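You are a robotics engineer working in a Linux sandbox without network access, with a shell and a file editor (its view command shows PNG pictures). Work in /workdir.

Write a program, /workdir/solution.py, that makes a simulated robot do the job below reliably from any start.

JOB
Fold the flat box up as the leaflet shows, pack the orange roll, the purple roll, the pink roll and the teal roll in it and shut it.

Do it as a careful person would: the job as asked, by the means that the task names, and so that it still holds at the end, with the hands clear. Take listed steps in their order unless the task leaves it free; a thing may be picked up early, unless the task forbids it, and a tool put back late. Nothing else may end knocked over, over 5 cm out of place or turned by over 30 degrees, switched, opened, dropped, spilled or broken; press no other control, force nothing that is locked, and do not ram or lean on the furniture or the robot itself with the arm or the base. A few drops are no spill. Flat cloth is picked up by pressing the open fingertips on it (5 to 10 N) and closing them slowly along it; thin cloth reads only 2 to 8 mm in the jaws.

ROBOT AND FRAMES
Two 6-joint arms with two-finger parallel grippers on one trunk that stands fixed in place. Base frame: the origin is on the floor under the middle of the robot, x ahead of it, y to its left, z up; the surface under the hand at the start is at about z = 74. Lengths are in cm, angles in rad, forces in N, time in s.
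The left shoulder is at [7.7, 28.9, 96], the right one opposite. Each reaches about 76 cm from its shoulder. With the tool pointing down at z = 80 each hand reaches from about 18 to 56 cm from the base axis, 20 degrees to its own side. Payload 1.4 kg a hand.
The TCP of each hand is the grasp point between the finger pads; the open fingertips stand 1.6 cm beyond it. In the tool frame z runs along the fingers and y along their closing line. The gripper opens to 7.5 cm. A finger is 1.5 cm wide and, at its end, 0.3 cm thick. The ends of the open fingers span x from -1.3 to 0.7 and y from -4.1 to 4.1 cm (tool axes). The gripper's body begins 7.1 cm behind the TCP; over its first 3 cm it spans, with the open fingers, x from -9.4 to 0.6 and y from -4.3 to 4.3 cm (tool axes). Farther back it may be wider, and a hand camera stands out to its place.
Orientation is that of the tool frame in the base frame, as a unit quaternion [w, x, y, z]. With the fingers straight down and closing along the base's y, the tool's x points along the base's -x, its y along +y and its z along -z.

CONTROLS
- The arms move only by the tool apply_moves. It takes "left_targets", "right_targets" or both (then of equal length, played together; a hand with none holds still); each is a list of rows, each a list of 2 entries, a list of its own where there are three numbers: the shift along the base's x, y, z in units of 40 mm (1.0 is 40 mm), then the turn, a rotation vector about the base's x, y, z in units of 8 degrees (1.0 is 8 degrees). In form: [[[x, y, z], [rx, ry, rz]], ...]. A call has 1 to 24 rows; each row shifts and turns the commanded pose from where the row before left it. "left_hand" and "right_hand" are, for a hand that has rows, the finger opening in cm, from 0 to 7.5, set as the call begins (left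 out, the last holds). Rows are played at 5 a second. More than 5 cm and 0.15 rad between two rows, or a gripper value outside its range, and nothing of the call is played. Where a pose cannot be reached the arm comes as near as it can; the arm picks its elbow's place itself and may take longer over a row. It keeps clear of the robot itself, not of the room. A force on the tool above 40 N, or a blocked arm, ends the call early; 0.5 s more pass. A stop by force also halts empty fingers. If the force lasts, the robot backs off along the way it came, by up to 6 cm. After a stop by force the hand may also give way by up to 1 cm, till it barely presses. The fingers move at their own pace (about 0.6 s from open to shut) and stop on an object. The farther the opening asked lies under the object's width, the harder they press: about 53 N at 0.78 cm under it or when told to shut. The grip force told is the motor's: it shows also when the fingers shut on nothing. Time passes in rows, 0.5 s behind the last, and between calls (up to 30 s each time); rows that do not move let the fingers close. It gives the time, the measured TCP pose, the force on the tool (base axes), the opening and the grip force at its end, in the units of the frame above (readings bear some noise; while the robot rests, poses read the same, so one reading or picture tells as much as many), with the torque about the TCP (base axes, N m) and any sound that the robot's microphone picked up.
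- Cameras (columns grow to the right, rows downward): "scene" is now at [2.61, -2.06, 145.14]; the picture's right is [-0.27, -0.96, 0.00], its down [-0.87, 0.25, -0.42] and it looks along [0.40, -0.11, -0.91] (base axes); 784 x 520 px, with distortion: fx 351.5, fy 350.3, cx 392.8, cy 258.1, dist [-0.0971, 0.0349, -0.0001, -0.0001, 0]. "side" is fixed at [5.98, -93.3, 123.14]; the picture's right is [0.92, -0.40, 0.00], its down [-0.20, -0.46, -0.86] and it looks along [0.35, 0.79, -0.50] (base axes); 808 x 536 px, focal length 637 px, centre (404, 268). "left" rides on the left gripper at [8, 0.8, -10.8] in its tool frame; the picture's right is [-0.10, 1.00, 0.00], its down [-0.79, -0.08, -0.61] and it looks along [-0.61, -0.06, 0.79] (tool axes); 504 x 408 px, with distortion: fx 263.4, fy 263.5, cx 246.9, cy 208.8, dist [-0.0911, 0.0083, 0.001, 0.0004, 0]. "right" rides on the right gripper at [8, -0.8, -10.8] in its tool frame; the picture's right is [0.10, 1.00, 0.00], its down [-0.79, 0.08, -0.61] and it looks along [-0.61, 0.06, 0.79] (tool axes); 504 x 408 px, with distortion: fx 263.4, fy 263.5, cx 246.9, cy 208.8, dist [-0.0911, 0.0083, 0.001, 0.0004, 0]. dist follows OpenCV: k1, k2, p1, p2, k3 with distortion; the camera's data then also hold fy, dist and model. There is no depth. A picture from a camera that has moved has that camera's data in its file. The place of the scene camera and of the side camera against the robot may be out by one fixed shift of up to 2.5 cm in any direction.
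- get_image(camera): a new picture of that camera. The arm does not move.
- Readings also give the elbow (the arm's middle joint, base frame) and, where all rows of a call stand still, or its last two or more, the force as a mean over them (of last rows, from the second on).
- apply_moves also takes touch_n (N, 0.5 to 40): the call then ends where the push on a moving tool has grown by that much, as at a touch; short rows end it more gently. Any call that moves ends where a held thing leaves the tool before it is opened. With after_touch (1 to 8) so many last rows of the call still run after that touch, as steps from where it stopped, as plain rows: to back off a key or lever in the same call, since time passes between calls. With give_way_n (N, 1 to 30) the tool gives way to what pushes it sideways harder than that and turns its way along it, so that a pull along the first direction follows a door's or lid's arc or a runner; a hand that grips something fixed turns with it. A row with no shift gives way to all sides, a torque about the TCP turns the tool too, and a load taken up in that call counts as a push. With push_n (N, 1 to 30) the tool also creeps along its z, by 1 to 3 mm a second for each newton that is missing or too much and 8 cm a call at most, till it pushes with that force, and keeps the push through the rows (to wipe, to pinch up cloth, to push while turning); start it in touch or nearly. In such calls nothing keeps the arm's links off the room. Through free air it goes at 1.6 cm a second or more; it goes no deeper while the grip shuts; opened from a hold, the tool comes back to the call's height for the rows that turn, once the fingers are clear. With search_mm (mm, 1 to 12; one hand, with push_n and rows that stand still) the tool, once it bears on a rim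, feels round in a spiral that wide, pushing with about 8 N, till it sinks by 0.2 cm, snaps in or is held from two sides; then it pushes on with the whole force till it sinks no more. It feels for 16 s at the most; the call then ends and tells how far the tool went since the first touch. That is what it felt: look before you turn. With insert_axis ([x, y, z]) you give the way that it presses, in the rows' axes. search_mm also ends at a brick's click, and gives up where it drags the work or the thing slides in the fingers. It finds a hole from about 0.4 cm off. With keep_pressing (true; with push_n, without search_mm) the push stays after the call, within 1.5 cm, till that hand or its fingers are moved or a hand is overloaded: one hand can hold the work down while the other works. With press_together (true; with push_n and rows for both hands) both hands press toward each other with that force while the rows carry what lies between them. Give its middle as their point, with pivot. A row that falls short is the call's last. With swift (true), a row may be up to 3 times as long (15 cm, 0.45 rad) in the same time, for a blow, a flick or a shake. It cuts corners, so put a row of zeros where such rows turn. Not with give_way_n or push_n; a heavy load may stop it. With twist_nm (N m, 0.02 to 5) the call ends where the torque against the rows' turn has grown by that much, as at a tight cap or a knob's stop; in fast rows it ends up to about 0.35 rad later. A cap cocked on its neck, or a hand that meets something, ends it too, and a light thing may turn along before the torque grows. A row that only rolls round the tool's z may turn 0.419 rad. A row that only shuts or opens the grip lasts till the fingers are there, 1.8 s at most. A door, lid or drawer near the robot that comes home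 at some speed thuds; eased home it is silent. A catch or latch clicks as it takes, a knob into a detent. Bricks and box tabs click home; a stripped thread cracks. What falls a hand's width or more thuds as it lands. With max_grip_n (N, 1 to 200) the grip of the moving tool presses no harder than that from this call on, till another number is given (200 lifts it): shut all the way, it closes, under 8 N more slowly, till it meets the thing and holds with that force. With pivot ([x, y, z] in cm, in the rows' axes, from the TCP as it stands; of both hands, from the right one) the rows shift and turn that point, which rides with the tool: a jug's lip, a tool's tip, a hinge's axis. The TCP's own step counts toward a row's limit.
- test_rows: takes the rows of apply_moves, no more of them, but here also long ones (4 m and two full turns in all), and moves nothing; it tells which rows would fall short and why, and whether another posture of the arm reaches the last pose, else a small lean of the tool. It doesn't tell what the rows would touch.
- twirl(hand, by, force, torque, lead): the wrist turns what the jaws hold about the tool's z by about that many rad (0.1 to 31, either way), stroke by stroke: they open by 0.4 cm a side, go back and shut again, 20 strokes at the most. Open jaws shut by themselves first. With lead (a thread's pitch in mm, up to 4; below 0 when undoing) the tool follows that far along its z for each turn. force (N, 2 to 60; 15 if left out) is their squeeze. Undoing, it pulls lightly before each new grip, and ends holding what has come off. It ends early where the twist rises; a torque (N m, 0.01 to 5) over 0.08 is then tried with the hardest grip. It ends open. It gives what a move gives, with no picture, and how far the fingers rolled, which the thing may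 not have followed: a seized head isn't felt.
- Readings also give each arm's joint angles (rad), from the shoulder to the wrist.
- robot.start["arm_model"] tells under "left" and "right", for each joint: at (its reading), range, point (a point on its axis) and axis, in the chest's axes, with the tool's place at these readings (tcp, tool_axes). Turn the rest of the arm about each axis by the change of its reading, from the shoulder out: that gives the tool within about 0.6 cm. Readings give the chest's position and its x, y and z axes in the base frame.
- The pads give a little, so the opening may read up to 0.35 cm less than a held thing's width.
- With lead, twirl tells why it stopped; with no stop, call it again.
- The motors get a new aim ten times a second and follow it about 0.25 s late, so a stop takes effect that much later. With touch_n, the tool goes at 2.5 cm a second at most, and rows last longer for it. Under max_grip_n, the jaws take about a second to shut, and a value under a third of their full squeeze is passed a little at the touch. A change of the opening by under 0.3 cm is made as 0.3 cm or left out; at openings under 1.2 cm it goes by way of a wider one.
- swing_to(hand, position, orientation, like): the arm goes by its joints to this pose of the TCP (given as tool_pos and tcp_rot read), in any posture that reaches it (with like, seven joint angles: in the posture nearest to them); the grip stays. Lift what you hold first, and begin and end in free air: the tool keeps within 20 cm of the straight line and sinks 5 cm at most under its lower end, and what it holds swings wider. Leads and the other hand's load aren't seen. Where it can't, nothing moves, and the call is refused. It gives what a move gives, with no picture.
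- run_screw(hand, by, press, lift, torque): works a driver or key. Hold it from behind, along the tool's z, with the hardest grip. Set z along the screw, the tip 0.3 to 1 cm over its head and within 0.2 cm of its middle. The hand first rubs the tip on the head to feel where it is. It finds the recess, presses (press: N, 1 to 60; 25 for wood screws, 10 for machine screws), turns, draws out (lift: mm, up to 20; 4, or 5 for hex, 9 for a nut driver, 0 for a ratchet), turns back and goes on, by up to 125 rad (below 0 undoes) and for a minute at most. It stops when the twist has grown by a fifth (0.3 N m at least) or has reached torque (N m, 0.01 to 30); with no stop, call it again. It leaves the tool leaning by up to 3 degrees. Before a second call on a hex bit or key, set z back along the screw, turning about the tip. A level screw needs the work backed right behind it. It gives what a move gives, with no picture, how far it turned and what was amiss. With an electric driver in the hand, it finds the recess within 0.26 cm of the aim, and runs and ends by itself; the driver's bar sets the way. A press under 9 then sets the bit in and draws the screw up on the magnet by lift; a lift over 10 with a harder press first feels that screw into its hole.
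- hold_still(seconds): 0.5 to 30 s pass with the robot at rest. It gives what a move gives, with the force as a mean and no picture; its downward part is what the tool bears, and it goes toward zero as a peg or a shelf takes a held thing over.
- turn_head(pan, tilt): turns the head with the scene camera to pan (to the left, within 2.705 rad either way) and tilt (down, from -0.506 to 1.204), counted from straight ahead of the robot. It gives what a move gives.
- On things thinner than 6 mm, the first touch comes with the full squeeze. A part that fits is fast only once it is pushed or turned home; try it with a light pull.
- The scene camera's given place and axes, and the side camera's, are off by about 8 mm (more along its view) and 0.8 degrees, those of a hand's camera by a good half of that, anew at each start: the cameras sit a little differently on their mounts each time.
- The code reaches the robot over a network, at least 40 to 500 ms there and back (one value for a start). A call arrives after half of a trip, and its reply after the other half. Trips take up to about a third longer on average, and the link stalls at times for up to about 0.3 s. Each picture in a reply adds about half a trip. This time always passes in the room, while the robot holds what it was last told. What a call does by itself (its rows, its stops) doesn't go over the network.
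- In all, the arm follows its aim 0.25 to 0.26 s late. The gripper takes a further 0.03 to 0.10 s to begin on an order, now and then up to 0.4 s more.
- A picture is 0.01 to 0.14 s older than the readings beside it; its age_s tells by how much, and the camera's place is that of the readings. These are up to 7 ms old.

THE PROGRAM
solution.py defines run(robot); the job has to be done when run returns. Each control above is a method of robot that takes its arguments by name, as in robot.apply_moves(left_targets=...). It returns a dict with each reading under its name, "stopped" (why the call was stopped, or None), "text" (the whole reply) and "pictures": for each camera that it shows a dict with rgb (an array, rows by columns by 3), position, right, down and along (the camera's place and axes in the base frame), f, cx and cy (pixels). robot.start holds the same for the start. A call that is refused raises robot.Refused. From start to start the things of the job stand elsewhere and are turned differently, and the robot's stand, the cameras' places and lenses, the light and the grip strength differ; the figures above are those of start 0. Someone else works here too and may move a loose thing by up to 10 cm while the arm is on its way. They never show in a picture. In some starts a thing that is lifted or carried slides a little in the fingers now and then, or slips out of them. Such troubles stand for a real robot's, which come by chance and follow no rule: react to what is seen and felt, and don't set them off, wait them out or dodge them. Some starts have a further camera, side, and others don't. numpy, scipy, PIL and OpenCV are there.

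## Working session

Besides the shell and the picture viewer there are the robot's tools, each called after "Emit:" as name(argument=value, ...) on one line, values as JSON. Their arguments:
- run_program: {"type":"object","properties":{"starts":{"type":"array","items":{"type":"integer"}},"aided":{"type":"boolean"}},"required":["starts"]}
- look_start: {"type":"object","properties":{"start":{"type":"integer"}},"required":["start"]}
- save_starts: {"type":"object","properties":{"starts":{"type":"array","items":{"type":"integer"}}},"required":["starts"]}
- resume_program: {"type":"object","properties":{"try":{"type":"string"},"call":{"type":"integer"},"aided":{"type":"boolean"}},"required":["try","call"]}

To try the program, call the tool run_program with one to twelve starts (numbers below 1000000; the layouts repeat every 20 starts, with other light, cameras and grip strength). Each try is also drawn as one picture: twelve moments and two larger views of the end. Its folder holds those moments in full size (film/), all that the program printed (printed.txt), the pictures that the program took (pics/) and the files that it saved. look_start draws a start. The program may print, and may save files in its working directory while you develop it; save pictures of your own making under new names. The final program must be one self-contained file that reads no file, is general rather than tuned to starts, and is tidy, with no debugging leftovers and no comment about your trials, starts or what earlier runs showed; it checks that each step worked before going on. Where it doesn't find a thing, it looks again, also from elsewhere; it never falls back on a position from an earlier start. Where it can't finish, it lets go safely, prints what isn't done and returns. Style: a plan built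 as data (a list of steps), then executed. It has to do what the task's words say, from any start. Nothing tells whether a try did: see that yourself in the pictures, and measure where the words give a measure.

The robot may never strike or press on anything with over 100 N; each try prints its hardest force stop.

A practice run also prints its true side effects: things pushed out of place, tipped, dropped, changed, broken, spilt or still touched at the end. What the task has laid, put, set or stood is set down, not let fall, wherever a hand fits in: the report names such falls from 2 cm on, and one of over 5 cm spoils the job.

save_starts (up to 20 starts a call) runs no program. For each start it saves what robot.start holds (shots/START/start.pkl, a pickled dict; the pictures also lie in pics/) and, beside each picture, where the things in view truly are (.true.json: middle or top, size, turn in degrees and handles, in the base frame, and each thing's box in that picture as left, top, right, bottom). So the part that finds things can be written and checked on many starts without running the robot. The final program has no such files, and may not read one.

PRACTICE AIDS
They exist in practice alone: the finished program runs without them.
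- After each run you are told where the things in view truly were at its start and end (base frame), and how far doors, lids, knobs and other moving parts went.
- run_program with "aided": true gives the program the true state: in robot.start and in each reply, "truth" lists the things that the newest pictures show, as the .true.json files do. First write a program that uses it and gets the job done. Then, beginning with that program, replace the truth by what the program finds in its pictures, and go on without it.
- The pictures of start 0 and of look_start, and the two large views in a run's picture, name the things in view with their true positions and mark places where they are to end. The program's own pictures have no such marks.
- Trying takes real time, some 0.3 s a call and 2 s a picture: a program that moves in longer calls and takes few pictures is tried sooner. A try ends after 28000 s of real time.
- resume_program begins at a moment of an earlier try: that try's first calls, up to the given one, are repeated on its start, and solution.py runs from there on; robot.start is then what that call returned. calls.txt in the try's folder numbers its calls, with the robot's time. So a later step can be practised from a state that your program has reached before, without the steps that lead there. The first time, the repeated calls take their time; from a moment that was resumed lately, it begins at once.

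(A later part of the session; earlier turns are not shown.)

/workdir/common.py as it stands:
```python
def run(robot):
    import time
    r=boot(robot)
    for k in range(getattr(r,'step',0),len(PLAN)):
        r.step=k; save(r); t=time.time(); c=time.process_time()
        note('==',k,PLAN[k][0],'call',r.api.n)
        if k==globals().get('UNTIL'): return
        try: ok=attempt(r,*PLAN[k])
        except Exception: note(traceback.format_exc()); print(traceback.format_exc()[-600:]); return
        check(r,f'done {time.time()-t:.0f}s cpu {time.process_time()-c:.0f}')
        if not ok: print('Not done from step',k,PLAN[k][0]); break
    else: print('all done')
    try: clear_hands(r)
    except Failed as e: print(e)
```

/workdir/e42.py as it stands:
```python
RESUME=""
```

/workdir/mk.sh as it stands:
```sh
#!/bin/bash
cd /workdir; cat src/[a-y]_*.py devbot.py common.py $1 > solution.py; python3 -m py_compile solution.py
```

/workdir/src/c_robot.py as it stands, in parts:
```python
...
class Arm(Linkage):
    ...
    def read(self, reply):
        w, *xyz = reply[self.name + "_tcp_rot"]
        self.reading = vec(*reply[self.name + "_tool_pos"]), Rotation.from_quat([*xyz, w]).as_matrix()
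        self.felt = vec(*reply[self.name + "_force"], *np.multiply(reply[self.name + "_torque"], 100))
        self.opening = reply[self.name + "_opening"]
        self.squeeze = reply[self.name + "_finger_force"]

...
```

```bash
cd /workdir && cat > dup.py <<'EOF'
import ast,glob,collections
names=collections.defaultdict(list)
for f in sorted(glob.glob('src/[a-y]_*.py'))+['devbot.py','common.py']:
    t=ast.parse(open(f).read())
    for n in t.body:
        if isinstance(n,(ast.FunctionDef,ast.ClassDef)): names[n.name].append(f)
        elif isinstance(n,ast.Assign):
            for tg in n.targets:
                for x in ast.walk(tg):
                    if isinstance(x,ast.Name): names[x.id].append(f)
for k,v in names.items():
    if len(v)>1: print(k,v)
EOF
python3 dup.py; cat src/h_lid.py
```

```text
Robot ['src/c_robot.py', 'devbot.py']
UNDER ['src/g_front.py', 'src/h_lid.py']


# ---------------------------------------------------------------- the back wall and the lid
# The lid has no catch. The flap is creased only so far that it still springs against the inner wall, which holds the lid.

LID_CREASE, FLAP_CREASE = -12.58, -28.85
SPRUNG_LID, AJAR, TUCKING = 40, 60, 70
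CAGE, LOOSE, UNDER = 5, 6, 2    # the jaws' opening round the lid's corner and as they leave it, and the depth of the front fingertip
STYLES = [(lean, flip) for lean in range(-40, 41, 10) for flip in (1, -1)]
RAISED, SHUT = {"back wall": 22, "lid": 1, "flap": 50}, {"back wall": 87, "lid": 94, "flap": 85}
FLAP_OVER, FLAP_REST = vec(100), vec(58)


def flap_grip(cut):
    """The roll with which the flap's edge is taken, and how deep."""
    roll = np.clip(cut.rests[0] - 40, -25, 0)
    return roll, pinch_depth(cut, roll)


def lid_lifting(cut, depth, most, back=0):
    """The poses of a hand that holds the flap, as the back wall rises to the angle most."""
    box, pose = cut.robot.box, cut.pinch(FLAP_REST, FLAP_REST[0] - 90, depth, back)[0]
    return [carried(pose, box, box.folded({"back wall": wall, "lid": min(wall / 2, 12)}), "lid") for wall in np.arange(0, most + 1, 7.)]


def plan_back(robot):
    cuts = [cut for cut in sections(robot, ["flap"]) if cut.arm.name == "right"]
    roll, depth = flap_grip(cuts[0])

    def rate(cut):
        poses = [cut.pinch(cut.rests, roll, depth, back)[0] for back in (6, 0)] + [cut.pinch(FLAP_OVER, FLAP_OVER[0] - 90, depth)[0]]
        rooms = [cut.room(poses + lid_lifting(cut, depth, 63, back), 3, also=family("back wall")) for back in (0, 4)]
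        cut.most = 7 * (np.argmax(np.r_[np.min(rooms, 0), -1] < 0) - 4)
        return cut.most - abs(cut.lean) / 4 - abs(cut.along)

    _, cut = best_of(cuts, rate)
    for most in range(cut.most, 42, -7):
        poses = lid_lifting(cut, depth, most)[::-2] + lid_lifting(cut, depth, most - 28, 4)[-1:]
        hold = base_hold(robot, cut.arm, poses, 8, (1, 4))
        if hold is not None:
            return (most - 35) / 20, (cut, most, hold)
    return 0, None


def raise_back(robot):
    """Pinch the flap's raised edge, crease the flap, and stand the lid and the back wall up by it."""
    cut, most, hold = planned(robot, plan_back)
    arm, (roll, depth) = cut.arm, flap_grip(cut)
    note("back", arm.name, cut.along, cut.lean, cut.flip, most, round(depth, 1))
    brace(robot, robot.other(arm), hold, 8)
    take_edge(robot, cut, roll, depth, vec(90 + roll), 3)
    over = steer(robot, cut, vec(90 + roll), FLAP_OVER, depth, 3, wait=2)
    steer(robot, cut, over, FLAP_REST, depth, 0)
    path, away = lid_lifting(cut, depth, most), lid_lifting(cut, depth, most, 4)
    for i in range(0, len(path), 4):
        robot.move(arm, *path[i:i + 4], swing=4, wait=1)
    wall = springs_back_to(most) - 5
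    back = int(wall / 7)
    robot.move(arm, *path[:back - 1:-1], swing=4, wait=1)
    robot.move(arm, grip=3, wait=3)
    robot.move(arm, away[back], step=1.2)
    robot.box = robot.box.folded({"flap": 50, "back wall": wall - 3, "lid": 1})
    let_go(robot)
    return arm


def on_lid(box, wall, lid, along, roll, lean, flip, gap=0):
    """The open hand behind the lid with its front fingertip along from the lid's crease, and the load that closes the lid."""
    box = box.folded({"back wall": wall, "lid": lid})
    gap += max(0, (WIDTH["lid"] - along) * np.tan(np.radians(110 - wall - lid - roll)))
    tip = box.on("lid", (0, LID_CREASE - along, -HALF - gap))
    pose = placed(tip, tool(box.R[:, 1], roll, lean, flip), (.55 * np.sign(lean * flip), flip * (WIDE / 2 + HALF), TIP))
    return pose, wrench(box.turns[NAMES.index("lid")][:, 2] * 18 / along * (wall > 85), tip - pose[0])


def astride_back(lid):
    """The wall's and the lid's angles, the front fingertip's place and the roll, with the rear fingertip on the back wall."""
    alongs = np.arange(4, 9, .02)
    spans = vec(.2, 1.4) + alongs[:, None] * heading(90 - lid) + HALF * heading(180 - lid)
    i = np.abs(np.linalg.norm(spans, axis=1) - WIDE - HALF).argmin()
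    return 90, lid, alongs[i], np.degrees(np.arctan2(spans[i, 1], spans[i, 0]))


def on_corner(box, lid, flap, depth, lean, flip, gap=0, opening=CAGE):
    """The hand round the lid's front corner: one fingertip on the lid, the other against the flap, depth lower down."""
    tilt = np.degrees(np.arcsin(depth / opening))
    down = (depth - HALF + HALF * cos(flap)) / sin(flap)
    past = max(down - WIDTH["flap"], 0)
    out = (down - past) * cos(flap) + HALF * sin(flap) - past * sin(flap) * sin(tilt) / cos(tilt)
    tip = box.folded({"lid": lid + 90 - box.angles["back wall"]}).on("lid", (0, FLAP_CREASE - out - gap, depth - HALF))
    return placed(tip, tool(-box.R[:, 1], tilt + lid - 90, lean, flip), (.55 * np.sign(lean * flip), -flip * opening / 2, TIP))


def sweep(box, style):
    """The poses and loads of the hand that stands the back wall up and brings the lid down, from clear of the lid on."""
    wall, lid, forward = box.angles["back wall"], box.angles["lid"], box.R[:, 1]
    if lid > SPRUNG_LID:        # a lid that has been down gives way too easily, so the rear finger has to push the wall
        (p, R), _ = on_lid(box, *astride_back(45), *style)
        path = [((p - back * forward, R), wrench(max(5 - 2 * back, 0) * forward)) for back in (7, 4, 2, 1, 0)]
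    else:
        first = min(lid, 10)
        stages = [(a, first, np.interp(a + first, (15, 45), (15.2, 14)), 35) for a in np.linspace(min(wall, 60) - 5, 88, 7)]
        stages += [(90, a, np.interp(a, (12, 50), (14, 5.5)), 33) for a in np.linspace(first + 6, 52, 8)]
        stages = [stage for stage in stages if stage[0] + stage[1] > wall + lid - 20]
        (p, R), _ = on_lid(box, *stages[0], *style, .5)
        p = p + UP * max(0, TABLE + 1 - (p + R @ vec(0, -style[1] * WIDE / 2, TIP))[2])
        path = [((p, R), np.zeros(6))] + [on_lid(box, *stage, *style) for stage in stages[1:]]
    p, R = path[0][0]
    return [((p - 5 * R[:, 2], R), np.zeros(6))] + path + [on_lid(box, *astride_back(AJAR), *style)]


def tucking_poses(box, style):
    ready = on_corner(box, AJAR + 2, box.angles["flap"], 2.5, *style, .6)
    stages = (TUCKING, 55, 1.6), (TUCKING, 115, UNDER), (85, 120, UNDER), (90, 90, -.1)
    return [lifted(ready, 2.5)] + [on_corner(box, *stage, *style) for stage in stages]


def plan_tuck(robot, backer):
    """The style of the left hand that tucks the flap in, while the right arm is at the joints backer."""
    arm, shut = robot.arms["left"], robot.box.folded({"back wall": 90, "lid": 90})

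    def rate(style):
        poses = tucking_poses(robot.box.folded({"back wall": 90}), style)
        room = min(merit(robot, arm, poses, CAGE, box=shut, other=False), merit(robot, arm, poses[:4], CAGE, box=shut, other=backer[None]) + .3)
        return min(room, 1) * (1.8 - abs(style[0]) / 50)

    return best_of(STYLES, rate)


def plan_lid(robot):
    """The styles of the hands that sweep the lid down and tuck the flap in, and the pose in which the left one stops the box."""
    arm, helper, box = robot.arms["right"], robot.arms["left"], robot.box
    shape = box if box.angles["lid"] > SPRUNG_LID else box.folded(RAISED)

    def poses(style):
        return [pose for pose, _ in sweep(box, style)]

    def rate(style):
        return min(1, merit(robot, arm, poses(style), box=shape, other=False)) * (1.8 - abs(style[0]) / 50)

    rating, style = best_of(STYLES, rate)
    if rating <= 0:
        return 0, None
    q, later = joints_of(arm, poses(style)[::-3]), [box.folded({"back wall": 90, "lid": a}) for a in (45, AJAR, AJAR + 8)]
    other_rating, other_style = plan_tuck(robot, q[0])
    stop = brace_pose(robot, helper, [(x, 9.5, 2.6) for x in (0, -3, 3)], q, 0, later) if other_rating > 0 else None
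    return min(rating, other_rating) * (stop is not None), (style, other_style, stop)


def lower_lid(robot, style, stop):
    """With the left hand as a stop before the box, the right one stands the back wall up and brings the lid most of the way down."""
    arm, helper = robot.arms["right"], robot.arms["left"]
    note("shut", style, ((stop[0] + TIP * stop[1][:, 2] - robot.box.origin) @ robot.box.R).round(1), (stop[1][:, 2] @ robot.box.R).round(1))
    before = stop[0] + 1.5 * robot.box.R[:, 1], stop[1]
    robot.make_way(helper, [stop, lifted(stop, 6)])
    robot.travel(helper, lifted(before, 5), 0)
    robot.move(helper, before, stop, step=1, wait=1)
    wall, lid = (robot.box.angles[name] for name in ("back wall", "lid"))
    if wall + lid < 60:
        robot.travel(arm, placed(robot.box.at((0, -26, 19)), tool(robot.box.R[:, 1], 25, *style)), WIDE)
        robot.look(arm.name, {"back wall": (wall - 20, wall + 15), "lid": (lid - 12, lid + 12)})
    path = sweep(robot.box, style)
    robot.travel(arm, path[0][0], WIDE)
    for pose, load in path[1:]:
        robot.move(arm, pose, load=load, step=.8, wait=1)
    forward = robot.box.R[:, 1]
    robot.move(arm, load=load + wrench(4 * forward), wait=4)
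    gap = np.clip((arm.now[0] - pose[0] + TIP * (arm.now[1] - pose[1])[:, 2]) @ forward, .5, 2.2)
    robot.move(arm, (pose[0] + gap * forward, pose[1]), load=load + wrench(forward), wait=3)
    robot.box = Box(robot.box.place + (gap - .5) * forward, {**robot.box.angles, "back wall": 90, "lid": AJAR + 2})
    robot.move(helper, lifted(before, 1), (before[0] + robot.box.R @ vec(0, 2, 4), stop[1]), step=1)


def tuck_flap(robot, style):
    """The left hand pushes the flap under the lid and lowers it in behind the inner wall, while the right one backs the box."""
    backer, arm = robot.arms["right"], robot.arms["left"]
    flap, forward = min(robot.box.angles["flap"], 55), robot.box.R[:, 1]
    robot.move(arm, lifted(on_corner(robot.box, max(robot.box.angles["lid"], AJAR - 3), flap, 2.3, *style, .6), .5), step=.8, wait=1)
    robot.settle(arm, .35, 2)
    backing = backer.pose(backer.goal)[1] @ vec(0, 0, TIP) - forward * WIDE / 2

    def go(lid, flap, depth, gap, push, press, opening=CAGE):
        """How far above its aim the rear fingertip stays."""
        trace(round(lid), round(flap), depth, round(push, 1), round(press, 1))
        goal, rear = on_corner(robot.box, lid, flap, depth, *style, gap, opening), vec(0, style[1] * opening / 2, TIP)
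        inward, down = robot.box.folded({"lid": lid}).turns[NAMES.index("lid")].T[1:]
        loads = {"left": wrench(push * inward, goal[1] @ (rear * vec(1, -1, 1))) + wrench(press * down, goal[1] @ rear),
                 "right": wrench(.7 * push * forward, backing)}
        paths = {"left": np.linspace(arm.goal, arm.joints(*goal), 5)[1:], "right": [backer.goal]}
        robot.play(paths, {"left": opening} if abs(arm.opening - opening) > .4 else None, loads, wait=1)
        return (arm.now[0] - goal[0] + (arm.now[1] - goal[1]) @ rear)[2]

    press, stages = 0, [(flap, 1.6, .6, 0), (flap + 15, 1.8, 0, 1.5), (85, UNDER, -.2, 3.2)]
    for push, beyond in ((5.3, .55), (6.8, .9), (8.3, 1.3)):
        for stage in stages + [(100, UNDER, -beyond, force) for force in (push - .8, push)]:
            press = np.clip(press + np.clip(1.5 * go(TUCKING, *stage, press), -1, 1), -4, 3)
        for lid, more in ((76, 1), (81, 2), (85, 3.5)):
            tucked = go(lid, 100, UNDER, -beyond, push, press + more) < .5
        if tucked:
            go(86, 85, 1, .3, 0, max(press, 0) + 3, LOOSE)
            for force in (6, 9, 1):
                go(88, 90, -.1, 0, 0, force, LOOSE)
            break
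        stages = []     # the flap's edge stands on the wall top, so it has to be pushed further under
        go(77, 100, UNDER, -beyond, push, press)
    else:
        go(TUCKING, flap, 1.6, .6, 0, 0, LOOSE)
    robot.rise(arm, 7)
    robot.box = robot.box.folded({"lid": 88, "flap": 86} if tucked else {"lid": TUCKING, "flap": flap})
    return tucked


def shut_lid(robot):
    arm = robot.arms["left"]
    sweeping, style, stop = planned(robot, plan_lid)
    lower_lid(robot, sweeping, stop)
    tucked = False
    for tries in itertools.count():
        robot.travel(arm, tucking_poses(robot.box, style)[0], CAGE)
        robot.look(arm.name, {"lid": (AJAR - 15, 92), "flap": (40, 90)}, 1)
        check(robot, f"tuck {style}")
        if tucked and robot.box.angles["back wall"] + robot.box.angles["lid"] > 165:
            break
        if tries == 3:
            raise Failed("the flap does not go in")
        tucked = tuck_flap(robot, style)
    robot.move(robot.arms["right"], wait=2)
    robot.rise(robot.arms["right"], 8)
    robot.box = robot.box.folded(SHUT)
```

```bash
cd /workdir && sed -i 's/\bUNDER\b/TUCK_DEPTH/g' src/h_lid.py && python3 dup.py && export OMP_NUM_THREADS=1 OPENBLAS_NUM_THREADS=1 && ./mk.sh e42.py && (time timeout 560 python3 mock.py 0) 2>&1 | tail -30; cat mock.py | head -80
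```

```text
Robot ['src/c_robot.py', 'devbot.py']
all done

real	2m35.837s
user	2m32.619s
sys	0m2.388s
"""Dry run without physics or pictures. usage: mock.py start [call]"""
import sys,pickle,json,glob,os,copy,types,numpy as np,cv2
from scipy.spatial.transform import Rotation as Rt
G={'__name__':'sol'}; exec(compile(open('/workdir/solution.py').read(),'solution.py','exec'),G)
def frames():
    f=sys._getframe()
    while f: yield f; f=f.f_back
def inside(n): return next((f for f in frames() if f.f_code.co_name==n),None)
LEAF={0:(60.5,-21,-6),1:(64.5,-30.5,14),2:(60,-29.5,14),3:(67.5,-12,10),4:(59,-20,0),5:(52.5,-15,14),6:(58.5,-25.5,2),7:(55,-24.5,-2),8:(60,-30,4),9:(64,-18,8)}
class Refused(Exception): pass
class Mock:
    Refused=Refused
    def __init__(s,i):
        s.start=st=pickle.load(open(f'/workdir/shots/{i}/start.pkl','rb')); s.T=T={}
        for f in glob.glob(f'/workdir/shots/{i}/pics/*.true.json'):
            for t in json.load(open(f))['things']: T[t['name']]=t
        st['truth']=[]; s.o={k:copy.deepcopy(v) for k,v in st.items() if k not in('pictures','truth','arm_model')}; s.o['text']=''
        s.rolls={n[:-5]:np.array(t['centre'][:2]) for n,t in T.items() if n.endswith(' roll')}
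    def reply(s):
        r=G.get('CUR'); f=inside('land'); s.o['heard']='click, click' if inside('press_home') else None
        for h,a in r.arms.items():
            p,R=a.pose(a.aim); s.o[h+'_tool_pos']=list(p); s.o[h+'_tcp_rot']=list(np.roll(Rt.from_matrix(R).as_quat(),1)); s.o[h+"_force"]=[0,0,8 if f and f.f_locals.get('height',1)<.1 else 0]; s.o[h+'_torque']=[0,0,0]
        s.o['time_s']+=1; s.o['stopped']=None; return dict(s.o)
    def apply_moves(s,**k):
        for h in('left','right'):
            if h+'_hand' in k: assert h+'_targets' in k; s.o[h+'_opening']=k[h+'_hand'] or (5.2 if inside('carry') and not inside('slide') else .9 if inside('roll_front') and not inside('brace') else .2)
            f=inside('fold')
            if f and h+'_targets' in k and 'opening' in f.f_locals and not inside('lift_thumb'): s.o[h+'_opening']=f.f_locals['opening']-f.f_locals['squash']; s.o[h+'_finger_force']=5
            assert len(k.get(h+'_targets',[]))<=24 and np.isfinite(np.array(k.get(h+'_targets',[0]))).all()
        f=inside('set_down')
        if f and inside('carry'): s.rolls[inside('carry').f_locals['colour']]=(f.f_locals['pose'][0]+f.f_locals['pose'][1]@G['ON_ROLL'])[:2]
        return s.reply()
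    def swing_to(s,**k): return s.reply()
    hold_still=turn_head=swing_to
i=int(sys.argv[1]); m=Mock(i); tb=m.T['flat box']; rng=np.random.default_rng(int(os.environ.get('SEED',0)))
def look(r,camera,ranges=None,slid=.6,guesses=None,view=None):
    r.box=r.box or G['Box']((*tb['centre'][:2],(tb['yaw']+360)%360-180))
    if inside('stand_up') and ranges and inside('stand_up').f_locals['name'].endswith('side'): r.box=r.box.folded({n:min(r.box.angles[n],82) for n in ranges})
    if camera!='scene' and not inside('calibrate'): r.box=G['Box'](r.box.place+rng.normal(0,1,3)*[.1,.1,.4]*(5 if inside('slide') else 1),r.box.angles)
G['Robot'].look=look; G['Robot'].view=lambda r,c:None; G['find_box']=lambda v,k:True; G['find_roll']=lambda v,c,*a:None if a else m.rolls[c]
TR=np.mean(list(m.rolls.values()),0); L=LEAF.get(i,(TR[0]+20,TR[1]-33,5)); G['find_leaflet']=lambda v:(np.array([*L[:2],74.]),-G['turn'](G['UP'],L[2])@G['X'])
os.makedirs(f'/tmp/mock{i}',exist_ok=True); os.chdir(f'/tmp/mock{i}'); G['MOCK']=True; [os.remove(f) for f in glob.glob('*.txt')]
if len(sys.argv)>2:
    H=pickle.load(open(glob.glob(f'/workdir/runs/{G["RESUME"]}*/state.pkl')[0],'rb')); t=[t for t,v in H.items() if pickle.loads(v)['n']==int(sys.argv[2])][0]
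    m.start['time_s']=m.o['time_s']=t
G['run'](m)
```

Emit:
run_program(starts=[57,58,40,41,45,46,49,56,43,48,52,55], aided=true)

```text
start 57: the program ran to its end; ended at 3848 s after 1610 calls; force stops 2, the hardest at 41 N; side effects: none; picture: runs/113_start57/film.png
truly, at the start (base frame, cm): flat box middle [43.0, -21.0, 74.1], turned -173.0 degrees; orange roll middle [40.7, 11.8, 75.5], turned -140.0 degrees; flat box inside top [43.0, -21.2, 74.3], turned -173.0 degrees; purple roll middle [40.7, 3.2, 75.5], turned -105.0 degrees; pink roll middle [49.3, 11.8, 75.5], turned -70.0 degrees; teal roll middle [49.3, 3.2, 75.5], turned -35.0 degrees; door lever middle [13.9, 57.2, 102.1], turned to -0.0 degrees (shut 0.0, open 40.0); flat box right front ear middle [31.6, -11.6, 74.1], turned to 0.0 degrees (shut 90.0, open 0.0); flat box right side middle [32.9, -22.3, 74.1], turned to 0.0 degrees (shut 90.0, open 0.0); flat box front wall middle [41.7, -10.5, 74.1], turned to -0.0 degrees (shut 90.0, open 0.0); flat box wall top middle [41.4, -8.2, 74.1], turned to 0.0 degrees (shut 90.0, open 0.0); flat box inner wall middle [41.1, -6.0, 74.1], turned to 0.0 degrees (shut 90.0, open 0.0); flat box right back ear middle [34.3, -32.7, 74.1], turned to 0.0 degrees (shut 90.0, open 0.0); flat box left front ear middle [51.7, -9.1, 74.1], turned to 0.0 degrees (shut 90.0, open 0.0); flat box back wall middle [44.3, -31.6, 74.1], turned to -0.0 degrees (shut 90.0, open 0.0); flat box left side middle [53.0, -19.8, 74.1], turned to 0.0 degrees (shut 90.0, open 0.0)
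truly, at the end (base frame, cm): flat box middle [44.4, -5.8, 74.9], turned 167.0 degrees; orange roll middle [40.4, -10.8, 75.7], turned -79.0 degrees; flat box inside top [44.3, -6.0, 75.0], turned 167.0 degrees; purple roll middle [46.0, -12.1, 75.7], turned -44.0 degrees; pink roll middle [39.6, -5.3, 76.1], turned -63.0 degrees; teal roll middle [46.0, -6.0, 76.2], turned -22.0 degrees; door lever middle [13.9, 57.2, 102.1], turned to -0.0 degrees (shut 0.0, open 40.0); label roll tray middle [42.1, 10.2, 74.6], turned -88.0 degrees; flat box right front ear middle [40.6, 3.4, 77.6], turned to 89.5 degrees (shut 90.0, open 0.0); flat box wall top middle [46.2, 1.9, 79.5], turned to 90.6 degrees (shut 90.0, open 0.0); flat box front wall middle [46.3, 2.4, 77.6], turned to 89.2 degrees (shut 90.0, open 0.0); flat box inner wall middle [46.2, 1.7, 77.6], turned to 88.4 degrees (shut 90.0, open 0.0)
truly, parts that move: door lever turns from 0 (shut) to 40 (open) degrees: -0 at the start, -0 to -0 on the way, -0 at the end; flat box right front ear turns from 90 (shut) to 0 (open) degrees: 0 at the start, -24.4 to 153.7 on the way, 89.5 at the end; flat box right side turns from 90 (shut) to 0 (open) degrees: 0 at the start, 0 to 147.3 on the way, 89 at the end; flat box front wall turns from 90 (shut) to 0 (open) degrees: -0 at the start, -5.6 to 91.1 on the way, 89.2 at the end; flat box wall top turns from 90 (shut) to 0 (open) degrees: 0 at the start, -0.1 to 104.5 on the way, 90.6 at the end; flat box inner wall turns from 90 (shut) to 0 (open) degrees: 0 at the start, -0.4 to 110.9 on the way, 88.4 at the end; flat box right back ear turns from 90 (shut) to 0 (open) degrees: 0 at the start, -24.7 to 164 on the way, 88.8 at the end; flat box left front ear turns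 from 90 (shut) to 0 (open) degrees: 0 at the start, -24.2 to 151.5 on the way, 89.5 at the end
Trying to fold the near wing in: the fingers missed the near wing
Trying to fold the near wing in: the box is not seen where it should be
Trying to shut the lid: the flap does not go in
Trying to shut the lid: the flap does not go in
Trying to shut the lid: the flap does not go in
Trying to shut the lid: the orange roll and the teal roll cannot be seen
Trying to shut the lid: the orange roll and the teal roll cannot be seen
Trying to shut the lid: the orange roll and the teal roll cannot be seen
Trying to shut the lid: the orange roll and the teal roll cannot be seen
Not done from step 20 shut the lid

start 58: the program ran to its end; ended at 2704 s after 1180 calls; force stops 1, the hardest at 40 N; side effects: none; picture: runs/113_start58/film.png
truly, at the start (base frame, cm): flat box middle [39.5, -10.4, 74.1], turned 173.0 degrees; orange roll middle [35.6, 22.7, 75.5], turned -141.0 degrees; flat box inside top [39.4, -10.5, 74.3], turned 173.0 degrees; purple roll middle [35.4, 14.1, 75.5], turned -106.0 degrees; pink roll middle [44.2, 22.6, 75.5], turned -71.0 degrees; teal roll middle [44.0, 14.0, 75.5], turned -36.0 degrees; label roll tray middle [39.8, 18.4, 74.6], turned -91.0 degrees; flat box right front ear middle [30.7, 1.5, 74.1], turned to 0.0 degrees (shut 90.0, open 0.0); flat box right side middle [29.4, -9.2, 74.1], turned to 0.0 degrees (shut 90.0, open 0.0); flat box front wall middle [40.7, 0.2, 74.1], turned to -0.0 degrees (shut 90.0, open 0.0); flat box wall top middle [40.9, 2.5, 74.1], turned to 0.0 degrees (shut 90.0, open 0.0); flat box right back ear middle [28.2, -19.7, 74.1], turned to 0.0 degrees (shut 90.0, open 0.0);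 flat box inner wall middle [41.2, 4.7, 74.1], turned to 0.0 degrees (shut 90.0, open 0.0); flat box back wall middle [38.2, -20.9, 74.1], turned to -0.0 degrees (shut 90.0, open 0.0); flat box left front ear middle [50.7, -0.9, 74.1], turned to 0.0 degrees (shut 90.0, open 0.0); flat box left side middle [49.5, -11.5, 74.1], turned to 0.0 degrees (shut 90.0, open 0.0)
truly, at the end (base frame, cm): flat box middle [37.5, -9.5, 74.1], turned 173.0 degrees; orange roll middle [33.4, -14.6, 75.4], turned -87.0 degrees; flat box inside top [37.4, -9.7, 74.3], turned 173.0 degrees; purple roll middle [39.7, -15.4, 75.4], turned -50.0 degrees; pink roll middle [33.7, -8.6, 75.4], turned -88.0 degrees; teal roll middle [40.0, -9.4, 75.4], turned -36.0 degrees; label roll tray middle [39.9, 18.3, 74.6], turned -91.0 degrees; door lever middle [8.9, 67.2, 102.1], turned to -0.0 degrees (shut 0.0, open 40.0); flat box wall top middle [38.5, -1.2, 78.0], turned to 91.3 degrees (shut 90.0, open 0.0); flat box right front ear middle [32.8, -0.5, 76.1], turned to 89.5 degrees (shut 90.0, open 0.0); flat box front wall middle [38.6, -0.9, 76.1], turned to 89.2 degrees (shut 90.0, open 0.0); flat box inner wall middle [38.5, -1.6, 76.1], turned to 87.6 degrees (shut 90.0, open 0.0); flat box lid flap middle [38.4, -2.0, 75.9], turned to 84.1 degrees (shut 90.0, open 0.0)
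truly, parts that move: flat box right front ear turns from 90 (shut) to 0 (open) degrees: 0 at the start, -28.6 to 162.9 on the way, 89.5 at the end; flat box right side turns from 90 (shut) to 0 (open) degrees: 0 at the start, 0 to 148.9 on the way, 89.5 at the end; flat box front wall turns from 90 (shut) to 0 (open) degrees: -0 at the start, -0.9 to 90.8 on the way, 89.2 at the end; flat box wall top turns from 90 (shut) to 0 (open) degrees: 0 at the start, -0.4 to 103.8 on the way, 91.3 at the end; flat box right back ear turns from 90 (shut) to 0 (open) degrees: 0 at the start, -28.8 to 164.6 on the way, 89.7 at the end; flat box inner wall turns from 90 (shut) to 0 (open) degrees: 0 at the start, -0.7 to 110.6 on the way, 87.6 at the end; flat box back wall turns from 90 (shut) to 0 (open) degrees: -0 at the start, -1 to 90.7 on the way, 87 at the end; flat box left front ear turns from 90 (shut) to 0 (open) degrees: 0 at the start, -26.4 to 146.2 on the way, 89.5 at the end
all done

start 40: the program ran to its end; ended at 3132 s after 1569 calls; force stops 1, the hardest at 40 N; side effects: none; picture: runs/113_start40/film.png
truly, at the start (base frame, cm): flat box middle [30.7, -24.7, 74.1], turned -175.0 degrees; orange roll middle [35.7, 11.8, 75.5], turned -140.0 degrees; flat box inside top [30.7, -24.9, 74.3], turned -175.0 degrees; purple roll middle [35.7, 3.2, 75.5], turned -105.0 degrees; pink roll middle [44.3, 11.8, 75.5], turned -70.0 degrees; teal roll middle [44.3, 3.2, 75.5], turned -35.0 degrees; flat box left side middle [40.8, -23.8, 74.1], turned to 0.0 degrees (shut 90.0, open 0.0); flat box front wall middle [29.7, -14.1, 74.1], turned to -0.0 degrees (shut 90.0, open 0.0); flat box wall top middle [29.5, -11.9, 74.1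], turned to 0.0 degrees (shut 90.0, open 0.0); flat box left front ear middle [39.8, -13.1, 74.1], turned to 0.0 degrees (shut 90.0, open 0.0); flat box right side middle [20.6, -25.6, 74.1], turned to 0.0 degrees (shut 90.0, open 0.0); flat box inner wall middle [29.3, -9.6, 74.1], turned to 0.0 degrees (shut 90.0, open 0.0); flat box back wall middle [31.7, -35.3, 74.1], turned to -0.0 degrees (shut 90.0, open 0.0); flat box right front ear middle [19.7, -14.9, 74.1], turned to 0.0 degrees (shut 90.0, open 0.0); flat box left back ear middle [41.7, -34.3, 74.1], turned to 0.0 degrees (shut 90.0, open 0.0); flat box right back ear middle [21.6, -36.1, 74.1], turned to 0.0 degrees (shut 90.0, open 0.0)
truly, at the end (base frame, cm): flat box middle [38.4, -10.8, 74.1], turned 173.0 degrees; orange roll middle [33.7, -15.8, 75.4], turned -109.0 degrees; flat box inside top [38.3, -11.0, 74.3], turned 173.0 degrees; purple roll middle [39.8, -16.9, 75.4], turned -40.0 degrees; pink roll middle [34.6, -6.3, 75.4], turned -100.0 degrees; teal roll middle [41.6, -11.8, 75.4], turned 14.0 degrees; door lever middle [8.9, 57.2, 102.1], turned to -0.0 degrees (shut 0.0, open 40.0); label roll tray middle [39.9, 7.8, 74.6], turned -91.0 degrees
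truly, parts that move: flat box left side turns from 90 (shut) to 0 (open) degrees: 0 at the start, 0 to 145.7 on the way, 88.9 at the end; flat box front wall turns from 90 (shut) to 0 (open) degrees: -0 at the start, -2.1 to 90.7 on the way, 89.2 at the end; flat box wall top turns from 90 (shut) to 0 (open) degrees: 0 at the start, 0 to 101.9 on the way, 89.9 at the end; flat box left front ear turns from 90 (shut) to 0 (open) degrees: 0 at the start, -21 to 152.5 on the way, 89.5 at the end; flat box right side turns from 90 (shut) to 0 (open) degrees: 0 at the start, 0 to 147.2 on the way, 89.5 at the end; flat box inner wall turns from 90 (shut) to 0 (open) degrees: 0 at the start, -0.9 to 112.1 on the way, 89.3 at the end; flat box back wall turns from 90 (shut) to 0 (open) degrees: -0 at the start, -1.3 to 90.7 on the way, 87.3 at the end; flat box right front ear turns from 90 (shut) to 0 (open) degrees: 0 at the start, -24.9 to 155.7 on the way, 89.5 at the end
Trying to measure the right arm: the box is not seen where it should be
Trying to fold the near side up: the fingers missed the near side
Trying to fold the near front ear in: the box is not seen where it should be
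all done

start 41: the program ran to its end; ended at 2599 s after 1320 calls; force stops 0; side effects: none; picture: runs/113_start41/film.png
truly, at the start (base frame, cm): flat box middle [42.7, -26.0, 74.1], turned 174.0 degrees; orange roll middle [40.7, 11.8, 75.5], turned -140.0 degrees; flat box inside top [42.6, -26.1, 74.3], turned 174.0 degrees; purple roll middle [40.7, 3.2, 75.5], turned -105.0 degrees; pink roll middle [49.3, 11.8, 75.5], turned -70.0 degrees; teal roll middle [49.3, 3.2, 75.5], turned -35.0 degrees; flat box right side middle [32.6, -24.9, 74.1], turned to 0.0 degrees (shut 90.0, open 0.0); flat box right front ear middle [33.8, -14.2, 74.1], turned to 0.0 degrees (shut 90.0, open 0.0); flat box right back ear middle [31.5, -35.3, 74.1], turned to 0.0 degrees (shut 90.0, open 0.0); flat box front wall middle [43.8, -15.4, 74.1], turned to -0.0 degrees (shut 90.0, open 0.0); flat box wall top middle [44.1, -13.1, 74.1], turned to 0.0 degrees (shut 90.0, open 0.0); flat box back wall middle [41.5, -36.5, 74.1], turned to -0.0 degrees (shut 90.0, open 0.0); flat box inner wall middle [44.3, -10.9, 74.1], turned to 0.0 degrees (shut 90.0, open 0.0); label roll tray middle [45.0, 7.5, 74.6], turned -90.0 degrees; flat box left side middle [52.7, -27.1, 74.1], turned to 0.0 degrees (shut 90.0, open 0.0); flat box left front ear middle [53.9, -16.4, 74.1], turned to 0.0 degrees (shut 90.0, open 0.0)
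truly, at the end (base frame, cm): flat box middle [38.4, -12.9, 74.1], turned 177.0 degrees; orange roll middle [35.6, -16.4, 75.4], turned -68.0 degrees; flat box inside top [38.4, -13.1, 74.3], turned 177.0 degrees; purple roll middle [41.8, -16.6, 75.4], turned -78.0 degrees; pink roll middle [35.1, -9.7, 75.4], turned -87.0 degrees; teal roll middle [41.4, -10.3, 75.4], turned 71.0 degrees; label roll tray middle [45.2, 7.6, 74.6], turned -90.0 degrees; flat box right back ear middle [32.1, -20.9, 76.1], turned to 89.4 degrees (shut 90.0, open 0.0); flat box back wall middle [38.0, -21.6, 76.1], turned to 86.9 degrees (shut 90.0, open 0.0)
truly, parts that move: flat box right side turns from 90 (shut) to 0 (open) degrees: 0 at the start, 0 to 145.8 on the way, 89.5 at the end; flat box right front ear turns from 90 (shut) to 0 (open) degrees: 0 at the start, -20.5 to 162.3 on the way, 89.5 at the end; flat box right back ear turns from 90 (shut) to 0 (open) degrees: 0 at the start, -20.8 to 163.4 on the way, 89.4 at the end; flat box front wall turns from 90 (shut) to 0 (open) degrees: -0 at the start, -2.4 to 91.2 on the way, 89.2 at the end; flat box wall top turns from 90 (shut) to 0 (open) degrees: 0 at the start, -0.1 to 100.3 on the way, 90.3 at the end; flat box back wall turns from 90 (shut) to 0 (open) degrees: -0 at the start, -1.7 to 90.7 on the way, 86.9 at the end; flat box inner wall turns from 90 (shut) to 0 (open) degrees: 0 at the start, -3.1 to 109.9 on the way, 88.6 at the end; flat box left side turns from 90 (shut) to 0 (open) degrees: 0 at the start, 0 to 146 on the way, 89.5 at the end
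Trying to fold the near side up: the fingers missed the near side
Trying to pack the pink roll: the pink roll is not seen in the box
Trying to pack the teal roll: the teal roll is not where it was
all done

start 45: the program ran to its end; ended at 2644 s after 1264 calls; force stops 1, the hardest at 40 N; side effects: none; picture: runs/113_start45/film.png
truly, at the start (base frame, cm): flat box middle [32.9, -13.7, 74.1], turned 164.0 degrees; orange roll middle [29.9, 21.4, 75.5], turned -136.0 degrees; flat box inside top [32.9, -13.9, 74.3], turned 164.0 degrees; purple roll middle [30.5, 12.8, 75.5], turned -101.0 degrees; pink roll middle [38.5, 22.0, 75.5], turned -66.0 degrees; teal roll middle [39.1, 13.4, 75.5], turned -31.0 degrees; flat box front wall middle [36.0, -3.5, 74.1], turned to -0.0 degrees (shut 90.0, open 0.0); flat box wall top middle [36.6, -1.3, 74.1], turned to 0.0 degrees (shut 90.0, open 0.0); flat box right front ear middle [26.3, -0.5, 74.1], turned to 0.0 degrees (shut 90.0, open 0.0); flat box right side middle [23.2, -10.8, 74.1], turned to 0.0 degrees (shut 90.0, open 0.0); flat box inner wall middle [37.2, 0.9, 74.1], turned to 0.0 degrees (shut 90.0, open 0.0); label roll tray middle [34.5, 17.4, 74.6], turned -86.0 degrees; flat box left front ear middle [45.7, -6.2, 74.1], turned to 0.0 degrees (shut 90.0, open 0.0); flat box left side middle [42.6, -16.6, 74.1], turned to 0.0 degrees (shut 90.0, open 0.0); flat box back wall middle [29.9, -23.9, 74.1], turned to -0.0 degrees (shut 90.0, open 0.0); flat box right back ear middle [20.3, -21.0, 74.1], turned to 0.0 degrees (shut 90.0, open 0.0)
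truly, at the end (base frame, cm): flat box middle [38.4, -12.2, 74.1], turned 168.0 degrees; orange roll middle [34.5, -15.1, 75.4], turned -83.0 degrees; flat box inside top [38.3, -12.4, 74.3], turned 168.0 degrees; purple roll middle [40.6, -16.0, 75.4], turned 102.0 degrees; pink roll middle [35.5, -8.7, 75.4], turned -87.0 degrees; teal roll middle [41.6, -10.7, 75.4], turned -22.0 degrees; label roll tray middle [34.2, 17.1, 74.6], turned -86.0 degrees; flat box right front ear middle [34.4, -2.9, 76.1], turned to 89.5 degrees (shut 90.0, open 0.0)
truly, parts that move: flat box front wall turns from 90 (shut) to 0 (open) degrees: -0 at the start, -1.4 to 91 on the way, 89.3 at the end; flat box wall top turns from 90 (shut) to 0 (open) degrees: 0 at the start, 0 to 98.5 on the way, 91.4 at the end; flat box right front ear turns from 90 (shut) to 0 (open) degrees: 0 at the start, -28.1 to 163.5 on the way, 89.5 at the end; flat box right side turns from 90 (shut) to 0 (open) degrees: 0 at the start, 0 to 148.6 on the way, 89.5 at the end; flat box inner wall turns from 90 (shut) to 0 (open) degrees: 0 at the start, -0.9 to 110.2 on the way, 88.5 at the end; flat box left front ear turns from 90 (shut) to 0 (open) degrees: 0 at the start, -24.7 to 153.2 on the way, 89.5 at the end; flat box left side turns from 90 (shut) to 0 (open) degrees: 0 at the start, 0 to 147.2 on the way, 89.5 at the end; flat box back wall turns from 90 (shut) to 0 (open) degrees: -0 at the start, -0.6 to 90.7 on the way, 87 at the end
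Trying to fold the far wing in: the fingers missed the far wing
all done

start 46: the program ran to its end; ended at 2714 s after 1168 calls; force stops 0; side effects: none; picture: runs/113_start46/film.png
truly, at the start (base frame, cm): flat box middle [32.9, -22.8, 74.1], turned -164.0 degrees; orange roll middle [31.2, 13.1, 75.5], turned -143.0 degrees; flat box inside top [33.0, -23.0, 74.3], turned -164.0 degrees; purple roll middle [30.8, 4.5, 75.5], turned -108.0 degrees; pink roll middle [39.8, 12.7, 75.5], turned -73.0 degrees; teal roll middle [39.4, 4.1, 75.5], turned -38.0 degrees; flat box back wall middle [35.9, -33.0, 74.1], turned to -0.0 degrees (shut 90.0, open 0.0); flat box left back ear middle [45.6, -30.1, 74.1], turned to 0.0 degrees (shut 90.0, open 0.0); flat box left side middle [42.6, -20.0, 74.1], turned to 0.0 degrees (shut 90.0, open 0.0); flat box right back ear middle [26.2, -35.8, 74.1], turned to 0.0 degrees (shut 90.0, open 0.0); flat box right side middle [23.2, -25.7, 74.1], turned to 0.0 degrees (shut 90.0, open 0.0); flat box lid middle [38.8, -42.7, 74.1], turned to 0.0 degrees (shut 90.0, open 0.0); flat box left lid wing middle [47.7, -40.4, 74.1], turned to 0.0 degrees (shut 90.0, open 0.0); flat box front wall middle [29.9, -12.6, 74.1], turned to -0.0 degrees (shut 90.0, open 0.0); flat box left front ear middle [39.6, -9.7, 74.1], turned to 0.0 degrees (shut 90.0, open 0.0); flat box wall top middle [29.3, -10.4, 74.1], turned to 0.0 degrees (shut 90.0, open 0.0)
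truly, at the end (base frame, cm): flat box middle [41.1, -10.7, 74.1], turned 173.0 degrees; orange roll middle [37.0, -14.0, 75.4], turned -105.0 degrees; flat box inside top [41.1, -10.9, 74.3], turned 173.0 degrees; purple roll middle [43.6, -14.1, 75.4], turned -98.0 degrees; pink roll middle [38.3, -7.1, 75.4], turned -94.0 degrees; teal roll middle [44.4, -8.3, 75.4], turned 48.0 degrees; door lever middle [3.9, 57.2, 102.1], turned to -0.0 degrees (shut 0.0, open 40.0); label roll tray middle [35.2, 8.4, 74.6], turned -93.0 degrees
truly, parts that move: flat box back wall turns from 90 (shut) to 0 (open) degrees: -0 at the start, -8.4 to 90.7 on the way, 86.9 at the end; flat box left back ear turns from 90 (shut) to 0 (open) degrees: 0 at the start, -26.6 to 161.9 on the way, 89.7 at the end; flat box left side turns from 90 (shut) to 0 (open) degrees: 0 at the start, 0 to 147.6 on the way, 89.5 at the end; flat box right back ear turns from 90 (shut) to 0 (open) degrees: 0 at the start, -24.8 to 163.6 on the way, 89.6 at the end; flat box right side turns from 90 (shut) to 0 (open) degrees: 0 at the start, 0 to 147.3 on the way, 89.5 at the end; flat box lid turns from 90 (shut) to 0 (open) degrees: 0 at the start, -2 to 95.2 on the way, 95.2 at the end; flat box left lid wing turns from 90 (shut) to 0 (open) degrees: 0 at the start, 0 to 158.2 on the way, 89.4 at the end; flat box front wall turns from 90 (shut) to 0 (open) degrees: -0 at the start, -1.9 to 90.9 on the way, 89.3 at the end
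all done

start 49: the program ran to its end; ended at 2608 s after 1235 calls; force stops 1, the hardest at 40 N; side effects: none; picture: runs/113_start49/film.png
truly, at the start (base frame, cm): flat box middle [43.9, -13.4, 74.1], turned -170.0 degrees; orange roll middle [41.6, 24.7, 75.5], turned -147.0 degrees; flat box inside top [43.9, -13.5, 74.3], turned -170.0 degrees; purple roll middle [40.5, 16.2, 75.5], turned -112.0 degrees; pink roll middle [50.1, 23.7, 75.5], turned -77.0 degrees; teal roll middle [49.1, 15.1, 75.5], turned -42.0 degrees; flat box right front ear middle [32.1, -4.5, 74.1], turned to 0.0 degrees (shut 90.0, open 0.0); flat box right side middle [33.9, -15.1, 74.1], turned to 0.0 degrees (shut 90.0, open 0.0); flat box wall top middle [41.7, -0.6, 74.1], turned to 0.0 degrees (shut 90.0, open 0.0); label roll tray middle [45.3, 19.9, 74.6], turned -97.0 degrees; flat box inner wall middle [41.3, 1.6, 74.1], turned to 0.0 degrees (shut 90.0, open 0.0); flat box front wall middle [42.1, -2.9, 74.1], turned to -0.0 degrees (shut 90.0, open 0.0); flat box right back ear middle [35.7, -25.5, 74.1], turned to 0.0 degrees (shut 90.0, open 0.0); flat box left front ear middle [52.0, -1.1, 74.1], turned to 0.0 degrees (shut 90.0, open 0.0); flat box back wall middle [45.7, -23.8, 74.1], turned to -0.0 degrees (shut 90.0, open 0.0); flat box left side middle [53.9, -11.7, 74.1], turned to 0.0 degrees (shut 90.0, open 0.0)
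truly, at the end (base frame, cm): flat box middle [36.5, -7.2, 74.1], turned 176.0 degrees; orange roll middle [33.5, -12.6, 75.4], turned -96.0 degrees; flat box inside top [36.5, -7.4, 74.3], turned 176.0 degrees; purple roll middle [38.9, -13.0, 75.4], turned -108.0 degrees; pink roll middle [32.0, -6.9, 75.4], turned -66.0 degrees; teal roll middle [39.6, -7.0, 75.4], turned -49.0 degrees; label roll tray middle [45.3, 19.9, 74.6], turned -97.0 degrees; door lever middle [13.9, 67.2, 102.1], turned to -0.0 degrees (shut 0.0, open 40.0); flat box wall top middle [37.0, 1.1, 78.0], turned to 92.6 degrees (shut 90.0, open 0.0); flat box right front ear middle [31.3, 1.5, 76.1], turned to 89.5 degrees (shut 90.0, open 0.0); flat box front wall middle [37.1, 1.5, 76.1], turned to 89.3 degrees (shut 90.0, open 0.0); flat box inner wall middle [37.0, 0.8, 76.1], turned to 87.5 degrees (shut 90.0, open 0.0)
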